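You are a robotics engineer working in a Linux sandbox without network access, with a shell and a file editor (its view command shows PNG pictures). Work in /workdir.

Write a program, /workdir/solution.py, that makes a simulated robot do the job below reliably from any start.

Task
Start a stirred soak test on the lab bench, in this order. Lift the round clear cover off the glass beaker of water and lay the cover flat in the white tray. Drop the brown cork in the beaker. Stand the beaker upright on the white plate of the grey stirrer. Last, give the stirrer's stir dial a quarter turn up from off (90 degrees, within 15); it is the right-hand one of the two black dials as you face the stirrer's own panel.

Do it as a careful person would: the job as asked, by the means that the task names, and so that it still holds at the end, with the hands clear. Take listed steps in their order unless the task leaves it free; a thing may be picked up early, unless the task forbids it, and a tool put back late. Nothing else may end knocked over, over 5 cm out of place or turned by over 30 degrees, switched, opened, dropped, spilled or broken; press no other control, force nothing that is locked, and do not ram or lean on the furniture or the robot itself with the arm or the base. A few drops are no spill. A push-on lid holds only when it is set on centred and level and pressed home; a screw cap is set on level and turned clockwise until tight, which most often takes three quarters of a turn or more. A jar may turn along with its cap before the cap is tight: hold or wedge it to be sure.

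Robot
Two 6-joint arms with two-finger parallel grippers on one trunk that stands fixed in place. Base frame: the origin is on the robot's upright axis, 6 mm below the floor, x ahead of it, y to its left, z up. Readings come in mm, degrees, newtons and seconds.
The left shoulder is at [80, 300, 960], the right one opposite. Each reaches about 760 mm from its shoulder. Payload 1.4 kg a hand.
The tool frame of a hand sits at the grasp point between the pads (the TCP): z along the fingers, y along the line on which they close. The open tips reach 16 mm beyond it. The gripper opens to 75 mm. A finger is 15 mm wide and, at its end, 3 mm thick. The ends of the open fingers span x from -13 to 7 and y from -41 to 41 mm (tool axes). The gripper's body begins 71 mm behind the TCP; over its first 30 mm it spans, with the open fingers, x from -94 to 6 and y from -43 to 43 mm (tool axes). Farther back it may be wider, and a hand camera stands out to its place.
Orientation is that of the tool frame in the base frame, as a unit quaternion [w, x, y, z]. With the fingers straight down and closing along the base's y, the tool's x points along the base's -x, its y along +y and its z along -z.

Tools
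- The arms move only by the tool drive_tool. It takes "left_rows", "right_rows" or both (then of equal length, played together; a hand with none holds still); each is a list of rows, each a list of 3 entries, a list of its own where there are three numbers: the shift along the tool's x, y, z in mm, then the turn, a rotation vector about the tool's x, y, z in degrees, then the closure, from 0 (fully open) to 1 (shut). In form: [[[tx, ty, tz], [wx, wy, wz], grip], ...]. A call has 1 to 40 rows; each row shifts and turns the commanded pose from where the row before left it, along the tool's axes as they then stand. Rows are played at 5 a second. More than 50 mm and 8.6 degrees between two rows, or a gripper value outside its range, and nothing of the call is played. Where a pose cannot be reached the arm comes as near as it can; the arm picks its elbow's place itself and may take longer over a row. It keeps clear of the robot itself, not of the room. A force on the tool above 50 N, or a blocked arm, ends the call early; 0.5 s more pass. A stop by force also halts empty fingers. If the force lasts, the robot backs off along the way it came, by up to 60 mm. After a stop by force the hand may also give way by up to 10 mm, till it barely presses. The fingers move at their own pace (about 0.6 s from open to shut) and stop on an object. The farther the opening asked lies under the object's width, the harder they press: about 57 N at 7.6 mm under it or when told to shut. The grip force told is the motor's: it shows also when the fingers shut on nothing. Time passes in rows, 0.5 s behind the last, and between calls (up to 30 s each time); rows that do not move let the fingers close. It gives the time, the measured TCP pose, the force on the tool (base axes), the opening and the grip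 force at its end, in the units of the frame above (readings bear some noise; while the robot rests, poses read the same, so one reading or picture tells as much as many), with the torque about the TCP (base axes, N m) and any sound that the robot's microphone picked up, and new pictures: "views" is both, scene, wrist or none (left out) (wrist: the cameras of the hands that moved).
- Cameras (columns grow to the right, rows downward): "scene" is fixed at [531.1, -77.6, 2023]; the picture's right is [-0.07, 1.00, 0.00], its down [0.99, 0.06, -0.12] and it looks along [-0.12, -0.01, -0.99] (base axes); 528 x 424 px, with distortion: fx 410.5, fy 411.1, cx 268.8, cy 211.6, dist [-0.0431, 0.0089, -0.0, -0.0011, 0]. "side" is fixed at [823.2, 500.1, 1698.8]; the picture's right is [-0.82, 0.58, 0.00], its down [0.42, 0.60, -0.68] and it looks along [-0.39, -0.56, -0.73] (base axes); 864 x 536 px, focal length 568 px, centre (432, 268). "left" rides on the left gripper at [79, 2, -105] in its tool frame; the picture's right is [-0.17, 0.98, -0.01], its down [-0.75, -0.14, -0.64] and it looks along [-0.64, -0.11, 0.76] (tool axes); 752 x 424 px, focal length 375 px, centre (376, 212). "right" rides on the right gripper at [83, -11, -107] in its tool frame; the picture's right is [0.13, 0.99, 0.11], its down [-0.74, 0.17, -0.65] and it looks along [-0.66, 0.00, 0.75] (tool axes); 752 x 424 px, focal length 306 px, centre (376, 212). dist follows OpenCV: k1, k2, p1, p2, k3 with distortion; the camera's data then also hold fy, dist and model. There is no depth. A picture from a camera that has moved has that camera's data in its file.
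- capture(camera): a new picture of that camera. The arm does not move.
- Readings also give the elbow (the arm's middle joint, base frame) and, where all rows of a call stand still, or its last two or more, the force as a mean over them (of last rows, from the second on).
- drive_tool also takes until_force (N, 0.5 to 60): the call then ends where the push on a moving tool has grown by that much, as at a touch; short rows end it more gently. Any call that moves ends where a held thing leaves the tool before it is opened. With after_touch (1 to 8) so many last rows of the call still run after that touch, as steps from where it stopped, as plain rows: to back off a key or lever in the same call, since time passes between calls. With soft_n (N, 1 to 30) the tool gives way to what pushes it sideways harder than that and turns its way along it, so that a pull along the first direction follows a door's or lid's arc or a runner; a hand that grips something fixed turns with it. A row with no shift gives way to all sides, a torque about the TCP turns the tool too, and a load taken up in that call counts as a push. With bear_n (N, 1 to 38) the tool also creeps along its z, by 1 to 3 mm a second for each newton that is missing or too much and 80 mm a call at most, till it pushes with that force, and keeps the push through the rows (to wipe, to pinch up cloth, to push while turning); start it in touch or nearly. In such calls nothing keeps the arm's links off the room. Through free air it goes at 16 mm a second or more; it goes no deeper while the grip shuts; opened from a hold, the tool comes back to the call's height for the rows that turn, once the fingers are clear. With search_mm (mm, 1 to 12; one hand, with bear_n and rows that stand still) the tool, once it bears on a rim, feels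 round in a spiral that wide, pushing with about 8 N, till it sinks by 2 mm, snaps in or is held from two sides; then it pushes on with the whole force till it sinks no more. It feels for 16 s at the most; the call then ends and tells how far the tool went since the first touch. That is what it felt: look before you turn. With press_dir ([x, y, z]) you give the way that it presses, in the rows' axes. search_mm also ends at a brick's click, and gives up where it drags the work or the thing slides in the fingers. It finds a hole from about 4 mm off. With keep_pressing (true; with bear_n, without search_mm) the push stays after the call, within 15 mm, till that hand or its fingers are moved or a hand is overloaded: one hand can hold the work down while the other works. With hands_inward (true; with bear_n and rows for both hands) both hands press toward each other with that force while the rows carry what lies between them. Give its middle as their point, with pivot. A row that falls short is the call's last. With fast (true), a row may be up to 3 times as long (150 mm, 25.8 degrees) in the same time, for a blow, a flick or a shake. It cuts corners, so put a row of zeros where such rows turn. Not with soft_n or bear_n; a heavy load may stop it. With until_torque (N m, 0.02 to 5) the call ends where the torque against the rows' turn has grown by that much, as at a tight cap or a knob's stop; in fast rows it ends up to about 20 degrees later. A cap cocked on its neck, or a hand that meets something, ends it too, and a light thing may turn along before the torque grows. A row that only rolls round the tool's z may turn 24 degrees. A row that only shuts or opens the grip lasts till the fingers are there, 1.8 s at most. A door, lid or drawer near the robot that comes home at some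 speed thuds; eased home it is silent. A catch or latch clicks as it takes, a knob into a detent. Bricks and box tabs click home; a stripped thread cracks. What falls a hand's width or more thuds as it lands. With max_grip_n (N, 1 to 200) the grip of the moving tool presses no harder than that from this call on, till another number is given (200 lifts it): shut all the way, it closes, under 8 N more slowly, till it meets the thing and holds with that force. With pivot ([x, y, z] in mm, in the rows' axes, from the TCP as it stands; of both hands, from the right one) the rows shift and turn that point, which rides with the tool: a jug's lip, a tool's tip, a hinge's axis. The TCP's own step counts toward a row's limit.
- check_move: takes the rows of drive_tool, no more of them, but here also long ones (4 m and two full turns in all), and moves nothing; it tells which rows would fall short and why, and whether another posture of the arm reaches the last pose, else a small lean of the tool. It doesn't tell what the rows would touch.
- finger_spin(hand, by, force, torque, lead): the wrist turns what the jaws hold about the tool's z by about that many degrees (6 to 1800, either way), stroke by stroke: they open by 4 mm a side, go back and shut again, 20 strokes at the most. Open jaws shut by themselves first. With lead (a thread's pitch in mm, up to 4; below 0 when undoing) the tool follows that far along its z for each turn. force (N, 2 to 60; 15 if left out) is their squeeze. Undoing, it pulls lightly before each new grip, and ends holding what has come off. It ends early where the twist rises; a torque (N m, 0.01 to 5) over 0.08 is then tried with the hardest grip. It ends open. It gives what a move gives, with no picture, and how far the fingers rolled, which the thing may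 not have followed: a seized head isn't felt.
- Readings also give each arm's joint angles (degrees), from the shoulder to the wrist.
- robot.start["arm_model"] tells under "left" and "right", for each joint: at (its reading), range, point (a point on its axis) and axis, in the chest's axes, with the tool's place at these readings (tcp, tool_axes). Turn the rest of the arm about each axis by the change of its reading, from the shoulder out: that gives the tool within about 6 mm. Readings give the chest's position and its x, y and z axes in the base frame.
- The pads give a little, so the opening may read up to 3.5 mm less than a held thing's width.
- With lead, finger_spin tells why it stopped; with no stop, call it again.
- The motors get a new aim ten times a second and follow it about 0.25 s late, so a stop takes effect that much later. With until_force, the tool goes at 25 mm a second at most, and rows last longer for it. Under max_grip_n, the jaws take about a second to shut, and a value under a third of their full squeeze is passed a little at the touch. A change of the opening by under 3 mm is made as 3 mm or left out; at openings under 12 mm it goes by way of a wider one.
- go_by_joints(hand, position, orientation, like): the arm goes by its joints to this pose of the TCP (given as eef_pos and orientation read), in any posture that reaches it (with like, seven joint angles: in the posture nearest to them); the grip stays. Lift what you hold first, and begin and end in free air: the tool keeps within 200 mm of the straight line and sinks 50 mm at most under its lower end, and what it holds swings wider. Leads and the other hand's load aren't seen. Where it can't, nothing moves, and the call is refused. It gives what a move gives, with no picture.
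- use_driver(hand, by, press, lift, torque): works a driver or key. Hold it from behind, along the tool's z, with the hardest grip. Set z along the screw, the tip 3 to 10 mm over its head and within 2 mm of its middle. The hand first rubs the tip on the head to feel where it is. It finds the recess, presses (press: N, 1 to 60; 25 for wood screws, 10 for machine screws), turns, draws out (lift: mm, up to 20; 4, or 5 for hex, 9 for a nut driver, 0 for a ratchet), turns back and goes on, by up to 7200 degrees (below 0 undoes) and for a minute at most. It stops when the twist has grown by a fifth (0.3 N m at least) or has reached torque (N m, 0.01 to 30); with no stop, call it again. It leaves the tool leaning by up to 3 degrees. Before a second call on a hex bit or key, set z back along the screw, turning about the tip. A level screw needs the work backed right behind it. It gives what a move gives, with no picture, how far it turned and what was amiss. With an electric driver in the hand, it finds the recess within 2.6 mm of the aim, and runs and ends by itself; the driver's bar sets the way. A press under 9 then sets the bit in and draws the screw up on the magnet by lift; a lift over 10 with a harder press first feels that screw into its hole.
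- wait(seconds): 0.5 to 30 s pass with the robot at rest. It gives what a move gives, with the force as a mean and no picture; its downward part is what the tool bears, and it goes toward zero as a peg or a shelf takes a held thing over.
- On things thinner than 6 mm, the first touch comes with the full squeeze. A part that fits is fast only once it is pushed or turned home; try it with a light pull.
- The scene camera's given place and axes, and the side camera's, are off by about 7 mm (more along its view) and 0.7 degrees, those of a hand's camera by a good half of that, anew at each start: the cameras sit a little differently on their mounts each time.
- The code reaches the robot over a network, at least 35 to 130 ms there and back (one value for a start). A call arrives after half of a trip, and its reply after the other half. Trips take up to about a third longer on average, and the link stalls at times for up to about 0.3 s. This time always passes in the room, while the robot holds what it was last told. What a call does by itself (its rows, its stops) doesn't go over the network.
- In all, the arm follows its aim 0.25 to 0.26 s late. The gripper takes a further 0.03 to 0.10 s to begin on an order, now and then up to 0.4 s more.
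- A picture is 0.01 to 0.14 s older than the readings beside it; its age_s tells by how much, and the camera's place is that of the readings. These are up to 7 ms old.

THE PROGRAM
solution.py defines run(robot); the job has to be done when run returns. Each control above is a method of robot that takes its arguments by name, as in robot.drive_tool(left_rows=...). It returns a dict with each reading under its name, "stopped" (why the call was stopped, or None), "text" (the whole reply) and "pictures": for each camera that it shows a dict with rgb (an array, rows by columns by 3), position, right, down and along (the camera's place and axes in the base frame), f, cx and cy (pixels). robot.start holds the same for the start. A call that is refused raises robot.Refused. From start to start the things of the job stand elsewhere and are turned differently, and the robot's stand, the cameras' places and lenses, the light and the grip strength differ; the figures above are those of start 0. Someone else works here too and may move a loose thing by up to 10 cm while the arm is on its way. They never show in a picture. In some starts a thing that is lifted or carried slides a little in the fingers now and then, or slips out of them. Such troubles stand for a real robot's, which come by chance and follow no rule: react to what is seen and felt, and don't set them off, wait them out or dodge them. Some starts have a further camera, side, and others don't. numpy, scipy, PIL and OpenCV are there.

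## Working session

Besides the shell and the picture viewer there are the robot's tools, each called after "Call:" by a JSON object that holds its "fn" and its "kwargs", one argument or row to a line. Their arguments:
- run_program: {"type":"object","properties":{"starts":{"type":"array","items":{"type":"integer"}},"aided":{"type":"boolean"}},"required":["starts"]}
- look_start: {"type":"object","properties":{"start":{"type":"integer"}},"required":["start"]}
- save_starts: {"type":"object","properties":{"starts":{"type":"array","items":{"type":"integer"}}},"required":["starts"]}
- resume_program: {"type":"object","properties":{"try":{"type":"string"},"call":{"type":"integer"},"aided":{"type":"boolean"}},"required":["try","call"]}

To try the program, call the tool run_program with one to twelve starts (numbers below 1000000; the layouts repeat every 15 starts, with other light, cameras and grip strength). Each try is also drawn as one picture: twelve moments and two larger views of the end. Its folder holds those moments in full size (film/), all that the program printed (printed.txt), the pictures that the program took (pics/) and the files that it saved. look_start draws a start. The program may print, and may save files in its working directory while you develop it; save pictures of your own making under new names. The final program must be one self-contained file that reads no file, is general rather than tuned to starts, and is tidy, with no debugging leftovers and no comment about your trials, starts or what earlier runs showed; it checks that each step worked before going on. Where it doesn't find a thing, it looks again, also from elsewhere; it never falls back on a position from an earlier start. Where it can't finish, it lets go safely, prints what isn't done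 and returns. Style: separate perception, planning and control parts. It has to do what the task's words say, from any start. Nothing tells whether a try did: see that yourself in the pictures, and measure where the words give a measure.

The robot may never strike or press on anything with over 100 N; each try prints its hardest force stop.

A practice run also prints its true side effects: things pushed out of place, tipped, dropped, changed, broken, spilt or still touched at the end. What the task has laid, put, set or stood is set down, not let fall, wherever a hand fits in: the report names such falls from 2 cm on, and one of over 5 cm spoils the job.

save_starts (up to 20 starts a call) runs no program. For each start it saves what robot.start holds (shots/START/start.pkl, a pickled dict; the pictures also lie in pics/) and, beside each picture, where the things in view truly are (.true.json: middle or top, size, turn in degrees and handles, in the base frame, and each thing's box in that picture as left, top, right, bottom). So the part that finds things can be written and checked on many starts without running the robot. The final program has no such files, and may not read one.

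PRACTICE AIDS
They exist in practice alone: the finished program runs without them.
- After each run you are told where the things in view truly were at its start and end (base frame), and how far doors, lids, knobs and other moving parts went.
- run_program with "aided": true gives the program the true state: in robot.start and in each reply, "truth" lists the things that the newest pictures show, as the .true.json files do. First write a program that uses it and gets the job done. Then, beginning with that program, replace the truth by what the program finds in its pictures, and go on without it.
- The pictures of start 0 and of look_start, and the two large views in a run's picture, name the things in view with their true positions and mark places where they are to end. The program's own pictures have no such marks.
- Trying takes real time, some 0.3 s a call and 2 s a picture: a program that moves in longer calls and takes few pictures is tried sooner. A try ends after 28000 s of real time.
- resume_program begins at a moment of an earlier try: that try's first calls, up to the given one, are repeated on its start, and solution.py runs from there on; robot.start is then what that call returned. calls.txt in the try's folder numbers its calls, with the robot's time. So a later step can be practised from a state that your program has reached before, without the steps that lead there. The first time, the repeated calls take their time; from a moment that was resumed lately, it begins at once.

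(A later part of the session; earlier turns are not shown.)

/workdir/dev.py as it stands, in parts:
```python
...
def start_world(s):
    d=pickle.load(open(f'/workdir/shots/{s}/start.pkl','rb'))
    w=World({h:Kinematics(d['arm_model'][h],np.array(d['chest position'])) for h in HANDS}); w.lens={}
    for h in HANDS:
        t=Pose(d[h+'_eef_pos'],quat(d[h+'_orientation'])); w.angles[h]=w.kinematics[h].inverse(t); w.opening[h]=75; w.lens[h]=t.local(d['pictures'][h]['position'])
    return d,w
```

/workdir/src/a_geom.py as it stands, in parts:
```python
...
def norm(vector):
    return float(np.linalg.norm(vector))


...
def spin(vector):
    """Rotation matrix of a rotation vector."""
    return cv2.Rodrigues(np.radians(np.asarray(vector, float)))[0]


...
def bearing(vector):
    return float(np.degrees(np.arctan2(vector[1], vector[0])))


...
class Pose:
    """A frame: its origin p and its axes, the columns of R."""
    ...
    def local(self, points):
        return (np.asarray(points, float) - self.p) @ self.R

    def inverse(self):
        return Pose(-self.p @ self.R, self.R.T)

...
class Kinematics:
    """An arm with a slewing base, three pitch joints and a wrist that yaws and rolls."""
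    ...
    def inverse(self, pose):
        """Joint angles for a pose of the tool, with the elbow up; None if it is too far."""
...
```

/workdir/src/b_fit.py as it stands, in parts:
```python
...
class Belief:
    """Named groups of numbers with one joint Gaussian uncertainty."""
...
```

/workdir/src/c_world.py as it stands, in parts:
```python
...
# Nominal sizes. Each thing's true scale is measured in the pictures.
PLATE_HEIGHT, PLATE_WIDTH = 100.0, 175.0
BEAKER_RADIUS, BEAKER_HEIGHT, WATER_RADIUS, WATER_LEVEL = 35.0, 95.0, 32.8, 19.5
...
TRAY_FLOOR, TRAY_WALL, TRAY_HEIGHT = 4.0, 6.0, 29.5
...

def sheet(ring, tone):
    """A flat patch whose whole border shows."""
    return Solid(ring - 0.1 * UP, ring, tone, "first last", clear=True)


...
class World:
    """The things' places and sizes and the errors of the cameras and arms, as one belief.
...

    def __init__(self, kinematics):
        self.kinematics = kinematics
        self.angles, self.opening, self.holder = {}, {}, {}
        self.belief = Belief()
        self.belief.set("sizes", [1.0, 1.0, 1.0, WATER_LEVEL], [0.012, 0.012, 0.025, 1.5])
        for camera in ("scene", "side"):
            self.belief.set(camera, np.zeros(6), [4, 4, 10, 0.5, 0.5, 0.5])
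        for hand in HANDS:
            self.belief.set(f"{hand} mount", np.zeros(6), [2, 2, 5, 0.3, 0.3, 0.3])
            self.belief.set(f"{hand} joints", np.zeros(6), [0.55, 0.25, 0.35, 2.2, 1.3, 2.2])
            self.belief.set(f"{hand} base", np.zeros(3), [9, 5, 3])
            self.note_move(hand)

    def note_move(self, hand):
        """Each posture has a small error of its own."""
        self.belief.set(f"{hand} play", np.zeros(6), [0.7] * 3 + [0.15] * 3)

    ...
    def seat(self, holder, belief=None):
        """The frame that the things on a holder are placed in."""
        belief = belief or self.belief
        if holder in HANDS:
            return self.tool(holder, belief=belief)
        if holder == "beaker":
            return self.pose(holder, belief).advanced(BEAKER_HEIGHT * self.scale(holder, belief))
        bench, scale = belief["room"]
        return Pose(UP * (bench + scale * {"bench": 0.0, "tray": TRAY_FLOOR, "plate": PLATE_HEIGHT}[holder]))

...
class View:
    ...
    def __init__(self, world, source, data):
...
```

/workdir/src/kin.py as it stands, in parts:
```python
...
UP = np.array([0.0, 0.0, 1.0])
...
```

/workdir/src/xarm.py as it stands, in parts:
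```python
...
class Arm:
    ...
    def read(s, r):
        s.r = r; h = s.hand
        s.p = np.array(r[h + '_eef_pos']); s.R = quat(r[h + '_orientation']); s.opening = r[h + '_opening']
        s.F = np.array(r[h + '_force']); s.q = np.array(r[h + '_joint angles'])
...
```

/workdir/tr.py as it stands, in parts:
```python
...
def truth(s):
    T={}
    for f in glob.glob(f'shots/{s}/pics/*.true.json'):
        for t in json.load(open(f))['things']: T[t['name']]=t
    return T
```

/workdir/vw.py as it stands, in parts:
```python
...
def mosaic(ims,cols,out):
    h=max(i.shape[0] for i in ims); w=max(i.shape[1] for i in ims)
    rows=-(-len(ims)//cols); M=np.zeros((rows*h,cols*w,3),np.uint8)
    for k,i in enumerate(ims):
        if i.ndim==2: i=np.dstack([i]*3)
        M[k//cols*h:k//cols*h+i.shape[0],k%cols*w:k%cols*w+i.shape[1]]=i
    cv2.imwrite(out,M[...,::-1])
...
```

```bash
cd /workdir && cat src/d_find.py && cat dev.py && cat tr.py && cat vw.py && cat t3.py
```

```text
# ======================================================================================================
# Perception: finding things anew, and keeping track of them
# ======================================================================================================

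class Plan(Edges):
    """A view redrawn from straight above, true to scale at one height."""

    CORNER, EXTENT, CELL = np.array([0.0, -1000.0]), (420, 800), 2.5

    def __init__(self, view, height):
        self.height = height
        rows, columns = np.indices(self.EXTENT[::-1])
        places = np.dstack([self.place(np.dstack([columns, rows])), np.full(rows.shape, height)])
        camera = view.camera(view.world.belief)
        pixels = view.picture.project(camera, places)
        super().__init__(sample(view.picture.rgb, pixels))
        self.free = sample(view.free, pixels, cv2.BORDER_CONSTANT) * (camera.local(places)[..., 2] > 50)

    def place(self, cells):
        return self.CORNER + self.CELL * np.asarray(cells)

    def ring_scores(self, ring, tone):
        """How well a convex ring fits round each place of the half-size plan, for each quarter of the ring."""
        layers = self.edge_map(tone[0], tone[1] != 0, 3)
        corners = np.vstack([ring, ring[:1]])[:, :2] / (2 * self.CELL)
        lengths = np.r_[0, np.cumsum(np.linalg.norm(np.diff(corners, axis=0), axis=1))]
        marks = (np.arange(32) + 0.5) * lengths[-1] / 32
        spots = np.column_stack([np.interp(marks, lengths, column) for column in corners.T])
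        normals = np.diff(corners, axis=0)[np.searchsorted(lengths, marks) - 1] @ [[0, 1], [-1, 0]] * (tone[1] or 1)
        scores = np.zeros((4, *layers.shape[1:]), np.float32)
        for index, (spot, normal) in enumerate(zip(np.rint(spots).astype(int), normals)):
            layer = layers[round(bearing(normal) * len(layers) / 360) % len(layers)]
            scores[index // 8] += np.roll(layer, -spot[::-1], (0, 1))
        return scores / 8

    def sweep(self, patterns, count):
        """The best places for patterns, each a label and some (ring, tone) pairs, as (place, label)."""
        best = np.zeros((self.EXTENT[1] // 2, self.EXTENT[0] // 2), np.float32)
        choice = np.zeros(best.shape, int)
        for index, (_, rings) in enumerate(patterns):
            quarters = sum(self.ring_scores(ring, tone) for ring, tone in rings) / len(rings)
            score = (quarters.mean(0) + 0.5 * quarters.min(0)) * self.free[::2, ::2]
            choice[score > best] = index
            best = np.maximum(best, score)
        found = []
        for _ in range(count):
            column, row = cv2.minMaxLoc(best)[3]
            found.append((self.place([2 * column + 0.5, 2 * row + 0.5]), patterns[choice[row, column]][0]))
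            cv2.circle(best, (column, row), 4, 0, -1)
        return found


def turned(ring, yaw):
    return ring @ spin(UP * yaw).T


def guess_stirrer(world, view):
    """Beliefs that put the stirrer under each pale square in a view, facing each way."""
    world.belief.set("room", [880.0, 1.0], [70.0, 0.09])
    plan = Plan(view, world.level("plate"))
    patterns = [((yaw, scale), [(turned(oblong(PLATE_WIDTH, PLATE_WIDTH), yaw) * scale, PALE)])
                for yaw in range(-90, 0, 5) for scale in np.geomspace(0.78, 1.3, 11)]
    for place, (yaw, scale) in plan.sweep(patterns, 3):
        for quarter in (0, 90):
            belief = world.belief.shifted()
            belief.set("room", [plan.height - PLATE_HEIGHT * scale, scale], [0.0, 0.03])
            belief.set("stirrer", [*place, yaw + quarter], [4.0, 4.0, 2.5])
            belief.set("dials", [0.0, 0.0], 0.0)
            yield belief


def guess_tray(world, view):
    plan = Plan(view, world.level() + TRAY_HEIGHT)
    patterns = [((yaw, length, width), [(turned(oblong(length + grow, width + grow, 0, 12), yaw), tone)
                                        for grow, tone in ((0, PALE), (-2.5 * TRAY_WALL, DARK))])
                for yaw in range(0, 180, 6) for length in range(150, 215, 10) for width in range(120, min(length, 170), 10)]
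    for place, shape in plan.sweep(patterns, 4):
        belief = world.belief.shifted()
        belief.set("tray", [*place, *shape, TRAY_HEIGHT], [4, 4, 3, 6, 6, 2])
        yield belief


def guess_round(world, view, name, height, radius, tones):
    """Beliefs that put a thing where a level circle shows at this height over its holder."""
    plan = Plan(view, world.level(world.holder[name]) + height)
    for tone in tones:
        for place, _ in plan.sweep([(None, [(circle(radius * scale), tone)]) for scale in (0.95, 1.0, 1.05)], 4):
            belief = world.belief.shifted()
            belief.set(name, [*place, 0, 0, 0, 0], world.freedom(name, 5.0))
            yield belief


def guess_beaker(world, view):
    scale = world.scale("beaker")
    if world.holder.get("cover") == "beaker":
        return guess_round(world, view, "beaker", BEAKER_HEIGHT * scale, COVER_RADIUS * scale, (YELLOW, PLAIN))
    return [*guess_round(world, view, "beaker", WATER_LEVEL * scale, WATER_RADIUS * scale, (BLUE, PLAIN)),
            *guess_round(world, view, "beaker", BEAKER_HEIGHT * scale, BEAKER_RADIUS * scale, (PLAIN,))]


def guess_cover(world, view):
    return guess_round(world, view, "cover", COVER_THICKNESS, COVER_RADIUS * world.scale("cover"), (YELLOW, PLAIN))


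def guess_cork(world, view):
    radius, length = CORK_RADIUS * world.scale("cork"), CORK_LENGTH * world.scale("cork")
    plan = Plan(view, world.level(world.holder["cork"]) + radius)
    patterns = [(yaw, [(turned(oblong(length + 2, 2 * radius + 2), yaw), BROWN)]) for yaw in range(0, 180, 15)]
    for place, yaw in plan.sweep(patterns, 4):
        belief = world.belief.shifted()
        belief.set("cork", [*place, radius, 0, 0, yaw], [5, 5, 0.4, 0, 0, 12])
        yield belief


def guess_edge(world, view):
    """The bench's front edge is the first long straight line before the stirrer."""
    plan, stirrer = Plan(view, world.level()), world.pose("stirrer")
    layers = plan.edge_map("light", False, 2)
    gaps, spans = np.arange(160.0, 450.0, 2.5), np.arange(-450.0, 450.0, 10.0)
    yaws = bearing(stirrer.R[:, 0]) + np.arange(-35, 35, 0.5)
    scores = np.zeros((len(yaws), len(gaps)))
    for row, yaw in enumerate(yaws):
        places = stirrer.p - gaps[:, None, None] * heading(yaw) + spans[:, None] * heading(yaw + 90)
        cells = (places[..., :2] - plan.CORNER) / plan.CELL
        seen = sample(plan.free, cells, cv2.BORDER_CONSTANT)
        layer = layers[round(yaw * len(layers) / 360) % len(layers)]
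        scores[row] = np.sum(sample(layer, cells / 2 - 0.25) * seen, 1) / (seen.sum(1) + 15)
    row = np.argmax(scores.max(1))
    gap = gaps[np.argmax(scores[row] > 0.65 * scores.max())] + 2
    belief = world.belief.shifted()
    belief.set("edge", [*(stirrer.p - gap * heading(yaws[row]))[:2], yaws[row]], [2.0, 2.0, 0.5])
    yield belief


GUESSES = {"stirrer": guess_stirrer, "edge": guess_edge, "tray": guess_tray,
           "beaker": guess_beaker, "cover": guess_cover, "cork": guess_cork}


import pickle,sys,time,glob,os
os.environ['OMP_NUM_THREADS']='1'; os.environ['OPENBLAS_NUM_THREADS']='1'
for f in sorted(glob.glob('/workdir/src/[a-h]_*.py')): exec(compile(open(f).read(),f,'exec'))
from tr import *
from vw import mosaic
cv2.setNumThreads(0)
np.set_printoptions(precision=2,suppress=True,linewidth=200)
def draw(v,o,k=1):
    im=cv2.resize(v.picture.rgb,None,fx=k,fy=k,interpolation=cv2.INTER_CUBIC); off,st=o.offsets(3.0)
    for (x,y),d,w in zip(o.spots,off,st): cv2.circle(im,(int(round((x+.5)*k-.5)),int(round((y+.5)*k-.5))),1 if k>1 or v.source in HANDS else 0,(0,255,0) if abs(d)<1.2 and w>.3 else (255,0,0),-1)
    return np.ascontiguousarray(im[::-1,::-1]) if v.source in HANDS else im
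def quat(q): return Rotation.from_quat([q[1], q[2], q[3], q[0]]).as_matrix()
def start_world(s):
    d=pickle.load(open(f'/workdir/shots/{s}/start.pkl','rb'))
    w=World({h:Kinematics(d['arm_model'][h],np.array(d['chest position'])) for h in HANDS}); w.lens={}
    for h in HANDS:
        t=Pose(d[h+'_eef_pos'],quat(d[h+'_orientation'])); w.angles[h]=w.kinematics[h].inverse(t); w.opening[h]=75; w.lens[h]=t.local(d['pictures'][h]['position'])
    return d,w
import json,glob,os
def truth(s):
    T={}
    for f in glob.glob(f'shots/{s}/pics/*.true.json'):
        for t in json.load(open(f))['things']: T[t['name']]=t
    return T
import pickle,sys,cv2,numpy as np
def upright(p):
    im=p['rgb']; r,d=p['right'][2],p['down'][2]
    if abs(d)>=abs(r): k=0 if d<0 else 2
    else: k=1 if r>0 else 3
    return np.ascontiguousarray(np.rot90(im,k))
def mosaic(ims,cols,out):
    h=max(i.shape[0] for i in ims); w=max(i.shape[1] for i in ims)
    rows=-(-len(ims)//cols); M=np.zeros((rows*h,cols*w,3),np.uint8)
    for k,i in enumerate(ims):
        if i.ndim==2: i=np.dstack([i]*3)
        M[k//cols*h:k//cols*h+i.shape[0],k%cols*w:k%cols*w+i.shape[1]]=i
    cv2.imwrite(out,M[...,::-1])
if __name__=='__main__':
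    L=pickle.load(open(sys.argv[1]+'/log.pkl','rb'))
    print([(i,e['tag'],e['cam']) for i,e in enumerate(L)])
    mosaic([upright(L[int(i)]['pic']) for i in sys.argv[4:]],int(sys.argv[3]),sys.argv[2])
from dev import *
import multiprocessing as mp
def one(s):
    d,w=start_world(s); v=View(w,'scene',d['pictures']['scene']); T=truth(s%15); out=[s]; t0=time.time()
    tru={'stirrer':T['plate']['top'],'tray':T['weighing tray']['centre'],'beaker':T['sample pot lid']['centre'],'cork':T['agglomerate cork']['centre']}
    for n in ['stirrer','edge','tray','beaker','cork']:
        w.holder[n]='bench'
        if n=='beaker': w.holder['cover']='beaker'; w.belief.set('cover',np.zeros(6),[1,1,0,0,0,0])
        names=[n]+['cover']*(n=='beaker'); R=[]
        for b in GUESSES[n](w,v):
            b,o=fit(v,b,names); sup=[o.support(k) for k in names]
            ok=True
            if n!='edge':
                p=w.pose(n,b).p+UP*{'stirrer':100,'tray':15,'beaker':97,'cork':0}[n]*w.scale(belief=b)
                ok=norm(v.picture.project(v.camera(b),p)-v.picture.project(v.picture.pose,np.array(tru[n])))<13 and (n!='stirrer' or abs(wrapped(b[n][2]-T['plate']['yaw']-90))<5)
            R.append((sum(a*c for a,c in sup)/(sum(c for a,c in sup)+5),ok,b))
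        R.sort(key=lambda r:-r[0]); w.belief=R[0][2]
        out.append(f"{n} {'ok ' if R[0][1] else 'BAD'} {max([r[0] for r in R if r[1]]+[0]):.2f}/{max([r[0] for r in R if not r[1]]+[0]):.2f}")
    print(*out,round(time.time()-t0,1),flush=True)
    return draw(v,Outline(v,w.belief,w.things(),spacing=2))
with mp.Pool(2) as P: ims=P.map(one,range(20))
mosaic([ims[i] for i in(0,3,8,9,10,17)],3,'v/a.png')
```

```bash
cd /workdir && cat src/xarm.py && cat src/x3.py && ls runs && python3 -c "
from tr import *
import json
for k,v in truth(0).items(): print(k, json.dumps(v))
"
```

```text
np.set_printoptions(precision=1, suppress=True, linewidth=200)
def quat(q): return Rot.from_quat([q[1], q[2], q[3], q[0]]).as_matrix()
LOG = []
class Arm:
    def __init__(s, robot, hand):
        s.robot, s.hand = robot, hand
        st = robot.start
        s.K = Kin(st['arm_model'][hand], np.array(st['chest position'])) if 'arm_model' in st else None
        s.read(st); s.cp, s.cR = s.p.copy(), s.R.copy(); s.grip = 1 - s.opening / 75
        s.grip = min(max(s.grip, 0), 1)
    def read(s, r):
        s.r = r; h = s.hand
        s.p = np.array(r[h + '_eef_pos']); s.R = quat(r[h + '_orientation']); s.opening = r[h + '_opening']
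        s.F = np.array(r[h + '_force']); s.q = np.array(r[h + '_joint angles'])
    def go(s, p=None, R=None, grip=None, step=30, ang=7, hold=0, tag='', lin=False, **kw):
        p = s.cp if p is None else np.asarray(p, float); R = s.cR if R is None else R
        if grip is not None: s.grip = grip
        if s.K.margin(p, R) < 1: print('UNREACHABLE', tag, p, s.K.ik(p, R)); return
        w = rotvec(s.cR.T @ R)
        n = int(max(1, np.ceil(np.linalg.norm(p - s.cp) / step), np.ceil(np.linalg.norm(w) / ang)))
        if lin:
            poses = [(s.cp + (p - s.cp) * i / n, s.cR @ Rot.from_rotvec(np.radians(w * i / n)).as_matrix()) for i in range(1, n + 1)]
        else:
            q0, q1 = s.K.ik(s.cp, s.cR), s.K.ik(p, R); n = max(n, int(abs(q1 - q0).max() / 7) + 1)
            poses = [s.K.fk(q0 + (q1 - q0) * i / n) for i in range(1, n)] + [(p, R)]
        rows = []; pc, Rc = s.cp, s.cR
        for a, B in poses:
            rows.append([(Rc.T @ (a - pc)).tolist(), rotvec(Rc.T @ B).tolist(), float(s.grip)]); pc, Rc = a, B
        rows += [[[0, 0, 0], [0, 0, 0], float(s.grip)]] * hold
        for i in range(0, len(rows), 40):
            r = s.robot.drive_tool(**{s.hand + '_rows': rows[i:i + 40]}, **kw); s.read(r)
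            if r['stopped']: break
        s.cp, s.cR = p, R
        print(tag, s.hand, 'cmd', p, 'err', s.p - p, 'rot', rotvec(s.R @ R.T), 'F', s.F, 'open', s.opening, r[s.hand + '_gripper_force'], 'stop', r['stopped'], 'q', s.q.round())
        for k in r:
            if 'reach' in k or 'sound' in k or 'heard' in k: print('   !!', k, r[k])
        if r['stopped'] or 'out of reach' in r['text']: s.cp, s.cR = s.p.copy(), s.R.copy()
        return r
    def snap(s, tag, cam=None):
        cam = cam or s.hand
        r = s.robot.capture(camera=cam)
        LOG.append(dict(tag=tag, cam=cam, pic=r['pictures'][cam], p=s.p, R=s.R, q=s.q, truth=r.get('truth'), opening=s.opening))
        pickle.dump(LOG, open('log.pkl', 'wb'))
        return r
def run(robot):
    out = open('out.txt', 'w'); globals()['print'] = lambda *a: (out.write(' '.join(map(str, a)) + '\n'), out.flush())
    np.set_printoptions(precision=2, suppress=True, linewidth=200)
    a = Arm(robot, 'right')
    a.go([290, -300, 1010], lin=True); a.go([400, -300, 1150], tool_axes(0, 40))
    def rep(tag):
        print('##', tag, 'dq', np.delete(a.K.ik(a.p, a.R) - a.K.ik(a.cp, a.cR), 2), 'q', np.delete(a.q, 2), 'ik-q', np.delete(a.K.ik(a.p, a.R) - a.q, 2).round(1), 'err', a.p - a.cp, 'F', a.F)
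    for P, R in (([600, -150, 1120], tool_axes(14, 0, -90)), ([730, -150, 1100], tool_axes(14, 12, 0))):
        a.go(P, R); rep('arrive')
        q0 = a.K.ik(a.cp, a.cR); u = np.array([1, 1, 0, 1, 1, 1, 1.])
        for d in (.3, .6, .9, 1.2, 1.5, 1.8, 1.9, 2.0, 1.7, 1.4, 1.1, .8, .5, .2, -.1, -.4, -3, 0):
            a.go(*a.K.fk(q0 - u * d), step=5); rep(d)
        a.go(hold=10); rep('hold')
002_start0
003_start0
004_start0
004_start11
004_start2
004_start3
004_start5
004_start9
005_start1
sample pot lid {"name": "sample pot lid", "centre": [644.0, -151.0, 1038.0], "size": [95.0, 95.0, 5.0], "yaw": -174.0, "tilt": 0, "foot_top_z": [1035.0, 1040.0]}
white weighing tray {"name": "white weighing tray", "top": [582.0, -381.0, 939.0], "size": [178.0, 138.0], "yaw": 99.0}
agglomerate cork {"name": "agglomerate cork", "centre": [606.0, 256.0, 947.0], "size": [25.0, 25.0, 46.0], "yaw": 173.0, "tilt": 90, "foot_top_z": [933.0, 961.0]}
lab beaker {"name": "lab beaker", "centre": [646.0, -151.0, 985.0], "size": [79.0, 75.0, 100.0], "yaw": -174.0, "tilt": 0, "foot_top_z": [935.0, 1035.0]}
plate {"name": "plate", "top": [698.0, 51.0, 1040.0], "size": [139.0, 139.0], "yaw": -98.0}
stirrer plate stir dial {"name": "stirrer plate stir dial", "centre": [527.0, 28.0, 987.0], "handles": [[529.0, 28.0, 987.0]], "moves": "turns", "axis": [0.98, -0.15, -0.15], "pivot": [538.0, 26.0, 986.0], "now": 0.0, "shut_open": [0.0, 180.0]}
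stirrer plate heat dial {"name": "stirrer plate heat dial", "centre": [541.0, 122.0, 987.0], "handles": [[543.0, 122.0, 987.0]], "moves": "turns", "axis": [-0.98, 0.15, 0.15], "pivot": [552.0, 120.0, 986.0], "now": 270.0, "shut_open": [270.0, 0.0]}
lab bottle {"name": "lab bottle", "centre": [618.0, 432.0, 1003.0], "size": [70.0, 70.0, 136.0], "yaw": -48.0, "tilt": 0, "foot_top_z": [935.0, 1071.0]}
weighing tray {"name": "weighing tray", "centre": [582.0, -381.0, 951.0], "size": [186.0, 147.0, 31.0], "yaw": 99.0, "tilt": 0, "foot_top_z": [935.0, 966.0]}
wet bench left drawer {"name": "wet bench left drawer", "centre": [693.0, 346.0, 816.0], "handles": [[489.0, 371.0, 822.0]], "moves": "slides", "axis": [-0.99, 0.12, 0.0], "now": 0.0, "shut_open": [0.0, 350.0], "box": [133, 222, 752, 376]}
wet bench right drawer {"name": "wet bench right drawer", "centre": [613.0, -313.0, 816.0], "handles": [[409.0, -289.0, 822.0]], "moves": "slides", "axis": [-0.99, 0.12, 0.0], "now": -0.0, "shut_open": [0.0, 350.0], "box": [0, 313, 76, 377]}
cap {"name": "cap", "centre": [618.0, 432.0, 1064.0], "size": [47.0, 47.0, 26.0], "yaw": -48.0, "tilt": 0, "foot_top_z": [1051.0, 1077.0]}
water jug {"name": "water jug", "centre": [490.0, -572.0, 1012.0], "size": [128.0, 93.0, 155.0], "yaw": -57.0, "tilt": 0, "foot_top_z": [935.0, 1090.0]}
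stirrer plate {"name": "stirrer plate", "centre": [682.0, 53.0, 988.0], "size": [211.0, 286.0, 106.0], "yaw": -98.0, "tilt": 0, "foot_top_z": [935.0, 1040.0]}
sponge {"name": "sponge", "centre": [675.0, 632.0, 952.0], "corners": [[693.0, 578.0, 938.0], [719.0, 669.0, 938.0], [658.0, 686.0, 938.0], [632.0, 595.0, 966.0]], "top_z": 969.0}
```

View /workdir/start0/pics/000_side.png

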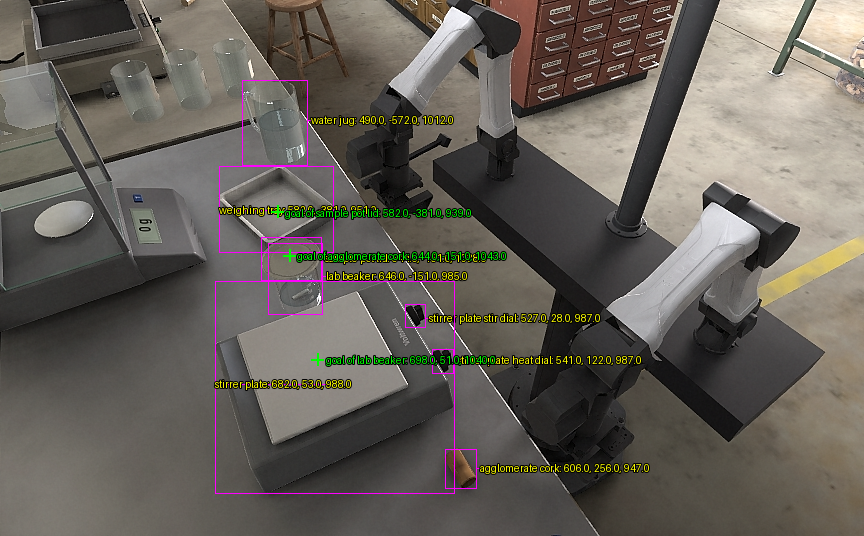

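```bash
cd /workdir && python3 -c "
from dev import *
for s in range(15):
    T=truth(s); pl=T['plate']; yaw=pl['yaw']+90; S=Pose(pl['top'],spin(UP*yaw))
    def f(n,k='centre'):
        return np.round(T[n][k]).astype(int).tolist() if n in T else None
    print(s,'plate',np.round(pl['top']).astype(int).tolist(),round(yaw),'beaker',f('sample pot'),'tray',f('weighing tray'),round(T['weighing tray']['yaw']) if 'weighing tray' in T else None,'cork',f('agglomerate cork'))
print(set(k for s in range(15) for k in truth(s)))
d,w=start_world(0); print(w.kinematics['left'].limits, w.kinematics['left'].base, w.kinematics['left'].wrist, w.kinematics['left'].shoulder,w.kinematics['left'].upper,w.kinematics['left'].fore,w.kinematics['left'].palm, w.kinematics['left'].senses, w.kinematics['right'].senses)
"
```

```text
0 plate [698, 51, 1040] -8 beaker None tray [582, -381, 951] 99 cork [606, 256, 947]
1 plate [695, 48, 935] -12 beaker None tray [531, -255, 853] 80 cork [584, 228, 851]
2 plate [674, 312, 925] 6 beaker None tray [611, -62, 847] 180 cork [546, 491, 843]
3 plate [637, -387, 1062] -47 beaker None tray [258, -638, 970] -119 cork [680, -145, 967]
4 plate [659, 266, 901] 11 beaker None tray [582, -172, 822] -9 cork [548, 425, 819]
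5 plate [659, -365, 944] -63 beaker None tray [354, -518, 861] -43 cork [704, -159, 859]
6 plate [716, 146, 1012] -20 beaker None tray [653, -326, 923] -15 cork [620, 354, 920]
7 plate [656, 160, 1020] 8 beaker None tray [613, -276, 930] 155 cork [518, 356, 928]
8 plate [660, -339, 928] -43 beaker None tray [352, -585, 849] -64 cork [703, -132, 845]
9 plate [722, 162, 1041] 1 beaker None tray [666, -257, 951] 67 cork [576, 361, 948]
10 plate [689, 195, 950] 6 beaker None tray [610, -145, 869] 1 cork [582, 372, 865]
11 plate [744, 56, 950] 13 beaker None tray [714, -281, 868] 82 cork [618, 242, 865]
12 plate [678, 273, 922] 17 beaker None tray [709, -160, 841] 0 cork [557, 439, 838]
13 plate [675, 190, 955] 8 beaker None tray [613, -185, 873] -102 cork [552, 353, 869]
14 plate [667, -386, 941] -65 beaker None tray [359, -622, 859] -51 cork [745, -195, 856]
{'plate', 'stirrer plate heat dial', 'lab bottle', 'white weighing tray', 'weighing tray', 'water jug', 'measuring cylinder', 'cap', 'wet bench left drawer', 'sponge', 'wet bench right drawer', 'stirrer plate', 'soak jar', 'balance pan', 'sample pot lid', 'agglomerate cork', 'lab beaker', 'lab balance tare button', 'stirrer plate stir dial'}
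[[-148.  173.]
 [ -88.  118.]
 [   2.  175.]
 [ -88.   88.]
 [   2.  178.]
 [-118.  118.]] [ 59.9 300.  919. ] [ -44.02    0.04 -166.33] (20.000111114833295+959.9j) (-0.012815093811695988+263.99252701564626j) (244.95096858671388+60.00568803024407j) (74.01611530554959+0.0822282232059024j) [-1.  1. -1.] [ 1. -1.  1.]
```

```bash
cd /workdir && python3 -c "
from dev import *
for s in range(20):
    T=truth(s); out=[]
    turned=s%15 in (3,5,8,14)
    for tgt,base in (('weighing tray',[60,-300,0]),('agglomerate cork',[60,-300 if turned else 300,0]),('lab beaker',[60,-300,0])):
        if tgt not in T: continue
        c=np.array(T[tgt]['centre']); F=Pose(c,spin(UP*bearing(c-base)))
        o=[]
        for n in ('lab bottle','water jug','measuring cylinder','sponge','soak jar','balance pan','lab balance tare button','lab beaker','weighing tray','plate','stirrer plate stir dial'):
            if n in T and n!=tgt:
                l=F.local(T[n].get('centre',T[n].get('top')))
                if norm(l[:2])<260: o.append(f'{n.split()[-1]}({l[0]:.0f},{l[1]:.0f})')
        out.append(tgt.split()[-1].upper()+f' r{norm((c-base)[:2]):.0f} '+' '.join(o))
    print(s,' | '.join(out))
"; sed -n 1,12p runs/005_start1/calls.txt; grep '##' runs/005_start1/out.txt | cut -c1-60 | head -42
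```

```text
0 TRAY r528 jug(-62,-203) beaker(28,237) | CORK r548 bottle(-2,176) plate(108,-197) dial(-60,-234) | BEAKER r605 tray(-119,-207) plate(100,183) dial(-71,203)
1 TRAY r473 beaker(140,104) | CORK r529 bottle(-39,159) plate(134,-163) dial(-18,-196) | BEAKER r621 tray(-155,-79) plate(82,170) dial(-71,200)
2 TRAY r600 jug(0,-176) beaker(115,160) | CORK r522 bottle(37,135) plate(54,-213) dial(-99,-214) | BEAKER r732 tray(-147,-131) plate(124,135) dial(-24,173)
3 TRAY r392 jug(76,-204) | CORK r639 plate(-100,-224) dial(-225,-100) | BEAKER r481 plate(75,178) dial(-100,191)
4 TRAY r537 jug(-28,-195) beaker(97,238) | CORK r504 bottle(18,133) plate(68,-182) dial(-78,-213) | BEAKER r678 tray(-175,-188) plate(136,130) dial(-13,150)
5 TRAY r366 jug(-10,-220) beaker(97,127) | CORK r659 plate(-88,-192) dial(-167,-57) | BEAKER r481 tray(-128,-97) plate(101,156) dial(-39,225)
6 TRAY r594 jug(-85,-177) | CORK r563 bottle(15,163) plate(76,-216) dial(-91,-187) | BEAKER r656 plate(121,161) dial(-30,238)
7 TRAY r554 jug(19,-199) beaker(20,225) | CORK r461 bottle(-5,169) plate(113,-211) | BEAKER r616 tray(-101,-202) plate(115,179) dial(-55,180)
8 TRAY r408 jug(-99,-206) button(173,-87) beaker(-17,214) | CORK r665 plate(-94,-189) dial(-209,-87) | BEAKER r445 tray(-87,-196) plate(143,124) dial(-8,155)
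9 TRAY r608 beaker(-5,218) | CORK r520 bottle(2,165) plate(122,-215) dial(-49,-245) | BEAKER r641 tray(-70,-206) plate(151,154) dial(-21,175)
10 TRAY r571 button(141,-210) beaker(69,143) | CORK r527 bottle(27,157) plate(82,-190) dial(-71,-229) | BEAKER r656 tray(-99,-124) plate(132,138) dial(-25,154)
11 TRAY r654 beaker(-28,156) | CORK r561 bottle(-32,161) plate(145,-172) | BEAKER r645 tray(-10,-158) plate(110,158) dial(-43,120)
12 TRAY r664 jug(-46,-172) beaker(12,247) | CORK r516 bottle(23,147) plate(72,-192) dial(-76,-237) | BEAKER r720 tray(-96,-228) plate(108,155) dial(-46,154)
13 TRAY r565 jug(-24,-202) beaker(73,171) | CORK r495 bottle(8,163) plate(105,-175) dial(-46,-222) | BEAKER r661 tray(-115,-146) plate(109,161) dial(-49,170)
14 TRAY r439 jug(-47,-213) button(155,-108) beaker(2,207) | CORK r693 plate(-106,-177) dial(-189,-44) | BEAKER r487 tray(-90,-187) plate(108,147) dial(-31,219)
15 TRAY r528 jug(-62,-203) beaker(28,237) | CORK r548 bottle(-2,176) plate(108,-197) dial(-60,-234) | BEAKER r605 tray(-119,-207) plate(100,183) dial(-71,203)
16 TRAY r473 beaker(140,104) | CORK r529 bottle(-39,159) plate(134,-163) dial(-18,-196) | BEAKER r621 tray(-155,-79) plate(82,170) dial(-71,200)
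17 TRAY r600 jug(0,-176) beaker(115,160) | CORK r522 bottle(37,135) plate(54,-213) dial(-99,-214) | BEAKER r732 tray(-147,-131) plate(124,135) dial(-24,173)
18 TRAY r392 jug(76,-204) | CORK r639 plate(-100,-224) dial(-225,-100) | BEAKER r481 plate(75,178) dial(-100,191)
19 TRAY r537 jug(-28,-195) beaker(97,238) | CORK r504 bottle(18,133) plate(68,-182) dial(-78,-213) | BEAKER r678 tray(-175,-188) plate(136,130) dial(-13,150)
1 1.8 s drive_tool
2 3.9 s drive_tool
3 7.5 s drive_tool
4 8.5 s drive_tool
5 9.4 s drive_tool
6 10.4 s drive_tool
7 11.4 s drive_tool
8 12.3 s drive_tool
9 13.3 s drive_tool
10 14.1 s drive_tool
11 14.8 s drive_tool
12 15.8 s drive_tool
## arrive dq [-0.23 -0.6  -0.53  0.69 -0.18  0.17] q [ 22.3 
## 0.3 dq [-0.05 -0.32 -0.21  0.24  0.04  0.33] q [ 22.2  14
## 0.6 dq [ 0.11 -0.04  0.14  0.44  0.33  0.27] q [ 22.   14
## 0.9 dq [0.34 0.23 0.28 0.46 0.56 0.45] q [ 21.9  14.8 109
## 1.2 dq [0.34 0.53 0.21 0.56 0.54 0.61] q [ 21.6  14.8 109
## 1.5 dq [0.27 0.75 0.37 0.4  0.51 0.23] q [ 21.3  14.7 109
## 1.8 dq [0.26 0.78 0.29 0.8  0.48 0.3 ] q [ 21.   14.5 108
## 1.9 dq [0.27 0.81 0.4  0.61 0.6  0.32] q [ 20.9  14.4 108
## 2.0 dq [0.18 0.84 0.54 0.35 0.44 0.17] q [ 20.7  14.3 108
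## 1.7 dq [-0.13  0.55  0.21  0.   -0.16  0.03] q [ 20.7  14
## 1.4 dq [-0.2   0.27 -0.06 -0.26 -0.34 -0.03] q [ 20.9  14
## 1.1 dq [-0.39 -0.03 -0.26 -0.26 -0.57 -0.18] q [ 21.   14
## 0.8 dq [-0.39 -0.33 -0.3  -0.35 -0.45 -0.5 ] q [ 21.3  14
## 0.5 dq [-0.4  -0.44 -0.32 -0.22 -0.55 -0.47] q [ 21.6  14
## 0.2 dq [-0.4  -0.48 -0.42 -0.24 -0.48 -0.54] q [ 21.9  14
## -0.1 dq [-0.52 -0.36 -0.3  -0.3  -0.77 -0.5 ] q [ 22.1  1
## -0.4 dq [-0.38 -0.38 -0.48 -0.31 -0.27 -0.62] q [ 22.5  1
## -3 dq [-0.46 -0.47 -0.25 -0.25 -0.62 -0.32] q [ 25.1  18.
## 0 dq [0.19 0.53 0.6  0.49 0.4  0.33] q [ 22.7  16.  110.9
## hold dq [0.19 0.54 0.62 0.47 0.4  0.33] q [ 22.7  16.1 11
## arrive dq [ 0.18 -1.02  1.09 -0.97  0.27 -0.45] q [12.4 4
## 0.3 dq [ 0.19 -0.41  0.2   0.11  0.28 -0.05] q [12.1 46.8
## 0.6 dq [ 0.18 -0.2  -0.22  0.4   0.35  0.21] q [11.8 46.7
## 0.9 dq [ 0.1   0.08 -0.24  0.52  0.15  0.07] q [11.4 46.6
## 1.2 dq [ 0.25  0.33 -0.41  0.77  0.31  0.3 ] q [11.3 46.6
## 1.5 dq [ 0.36  0.74 -0.28  0.69  0.44  0.21] q [11.1 46.6
## 1.8 dq [ 0.18  1.   -0.63  0.42  0.11  0.18] q [10.6 46.5
## 1.9 dq [ 0.18  0.96 -0.07  0.2   0.03  0.18] q [10.5 46.5
## 2.0 dq [ 0.23  0.76  0.56 -0.17  0.25  0.27] q [10.4 46.2
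## 1.7 dq [-0.02  0.33  0.54 -0.06 -0.09  0.09] q [10.5 46.1
## 1.4 dq [-0.09  0.07  0.21 -0.37  0.09 -0.24] q [10.7 46.2
## 1.1 dq [-0.3  -0.16  0.08 -0.2  -0.23 -0.25] q [10.8 46.2
## 0.8 dq [-0.32 -0.34 -0.08 -0.17 -0.36 -0.06] q [11.1 46.2
## 0.5 dq [-0.4  -0.53  0.74 -0.63 -0.59 -0.42] q [11.3 46.3
## 0.2 dq [-0.33 -0.64  0.11  0.05 -0.24 -0.23] q [11.7 46.6
## -0.1 dq [-0.42 -0.82  0.76 -0.71 -0.37 -0.12] q [11.9 46.
## -0.4 dq [-0.38 -1.06  0.61 -0.64 -0.49 -0.48] q [12.3 46.
## -3 dq [-0.22 -0.61 -0.47 -0.13  0.01 -0.44] q [15.  49.8 
## 0 dq [ 0.12  1.16 -0.56  0.95 -0.05  0.24] q [12.4 48.6 4
## hold dq [ 0.17  1.21 -0.62  0.96  0.09  0.18] q [12.4 48.
```

```bash
cd /workdir && python3 - <<'E'
import re
p='src/c_world.py'; s=open(p).read()
s=s.replace('''PLATE_HEIGHT, PLATE_WIDTH = 100.0, 175.0''','''BENCH_HEIGHT, PLATE_HEIGHT, PLATE_WIDTH = 880.0, 100.0, 175.0''')
s=s.replace('''    def __init__(self, kinematics):
        self.kinematics = kinematics
        self.angles, self.opening, self.holder = {}, {}, {}
        self.belief = Belief()
''','''    def __init__(self, start):
        self.kinematics = {hand: Kinematics(start["arm_model"][hand], np.array(start["chest position"])) for hand in HANDS}
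        self.lens = {hand: read_pose(start, hand).local(start["pictures"][hand]["position"]) for hand in HANDS}
        self.angles, self.opening, self.holder = {}, {}, {}
        self.read(start)
        self.belief = Belief()
''')
s=s.replace('''    def note_move(self, hand):''','''    def read(self, reply):
        for hand in HANDS:
            angles = self.kinematics[hand].inverse(read_pose(reply, hand))
            coarse = np.array(reply[f"{hand}_joint angles"])[self.kinematics[hand].used]
            self.angles[hand], self.opening[hand] = coarse if angles is None else angles, reply[f"{hand}_opening"]

    def note_move(self, hand):''')
s=s.replace('''        bench, scale = belief["room"]
        return Pose(UP * (bench + scale * {"bench": 0.0, "tray": TRAY_FLOOR, "plate": PLATE_HEIGHT}[holder]))''','''        floor, scale = belief["room"]
        return Pose(UP * (floor + scale * (BENCH_HEIGHT + {"bench": 0.0, "tray": TRAY_FLOOR, "plate": PLATE_HEIGHT}[holder])))''')
s=s.replace('''def sheet(ring, tone):''','''def read_pose(reply, hand):
    return Pose(reply[f"{hand}_eef_pos"], Rotation.from_quat(np.roll(reply[f"{hand}_orientation"], -1)).as_matrix())


def sheet(ring, tone):''')
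open(p,'w').write(s)
p='dev.py'; s=open(p).read()
s=s[:s.index('    w=World(')]+'    return d,World(d)\n'
open(p,'w').write(s)
E
python3 -c "
from dev import *
for s in (0,3,5,17):
    d,w=start_world(s); print(s,w.angles,d['right_eef_pos'],d['right_orientation'],d['left_eef_pos'],d['pictures']['scene']['position'], d['right_joint angles'],d['right_opening'])
ims=[]
for s in (17,3,8,10):
    d,w=start_world(s); ims.append(cv2.resize(d['pictures']['scene']['rgb'],None,fx=1.5,fy=1.5,interpolation=cv2.INTER_CUBIC))
mosaic(ims,2,'v/a.png')
"
```

```text
0 {'left': array([-0.49, 26.56, 92.79, 61.23, 90.  , -0.26]), 'right': array([ -0.31,   7.9 , 118.26,  53.49,  90.34,  -0.31])} [306.8, -302.5, 884.7] [0.003, 0.0, 1.0, -0.003] [394.5, 303.0, 888.4] [ 531.1  -77.6 2023. ] [-0.3, 7.9, 0.0, 118.3, 53.4, 90.3, -0.3] 75.0
3 {'left': array([-0.03,  4.87, 87.48, 87.88, 90.23, -0.14]), 'right': array([-36.24,   1.29,  90.79,  87.64,  90.37, -36.01])} [236.7, -462.7, 1034.6] [0.0, 0.002, 1.0, -0.004] [304.9, 300.9, 1032.7] [ 148.5 -345.2 2190. ] [-36.2, 1.3, 0.0, 90.8, 87.6, 90.4, -36.0] 74.9
5 {'left': array([ 0.27, 26.48, 93.2 , 59.86, 90.46, -0.19]), 'right': array([-58.92,   6.01, 120.64,  53.84,  90.37, -58.92])} [158.4, -538.5, 884.6] [-0.005, 0.0, 1.0, 0.002] [398.1, 300.0, 886.5] [ 641.9 -240.  2024.8] [-58.9, 6.0, 0.0, 120.6, 53.9, 90.4, -58.9] 75.0
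17 {'left': array([-0.05, 26.67, 93.34, 59.75, 90.34, -0.28]), 'right': array([-0.29, 26.76, 93.43, 59.58, 90.34, -0.29])} [397.9, -302.9, 883.8] [0.002, 0.0, 1.0, -0.003] [397.7, 301.5, 884.8] [ 370.    19.2 1932.7] [-0.3, 26.8, 0.0, 93.4, 59.6, 90.3, -0.3] 75.0
```

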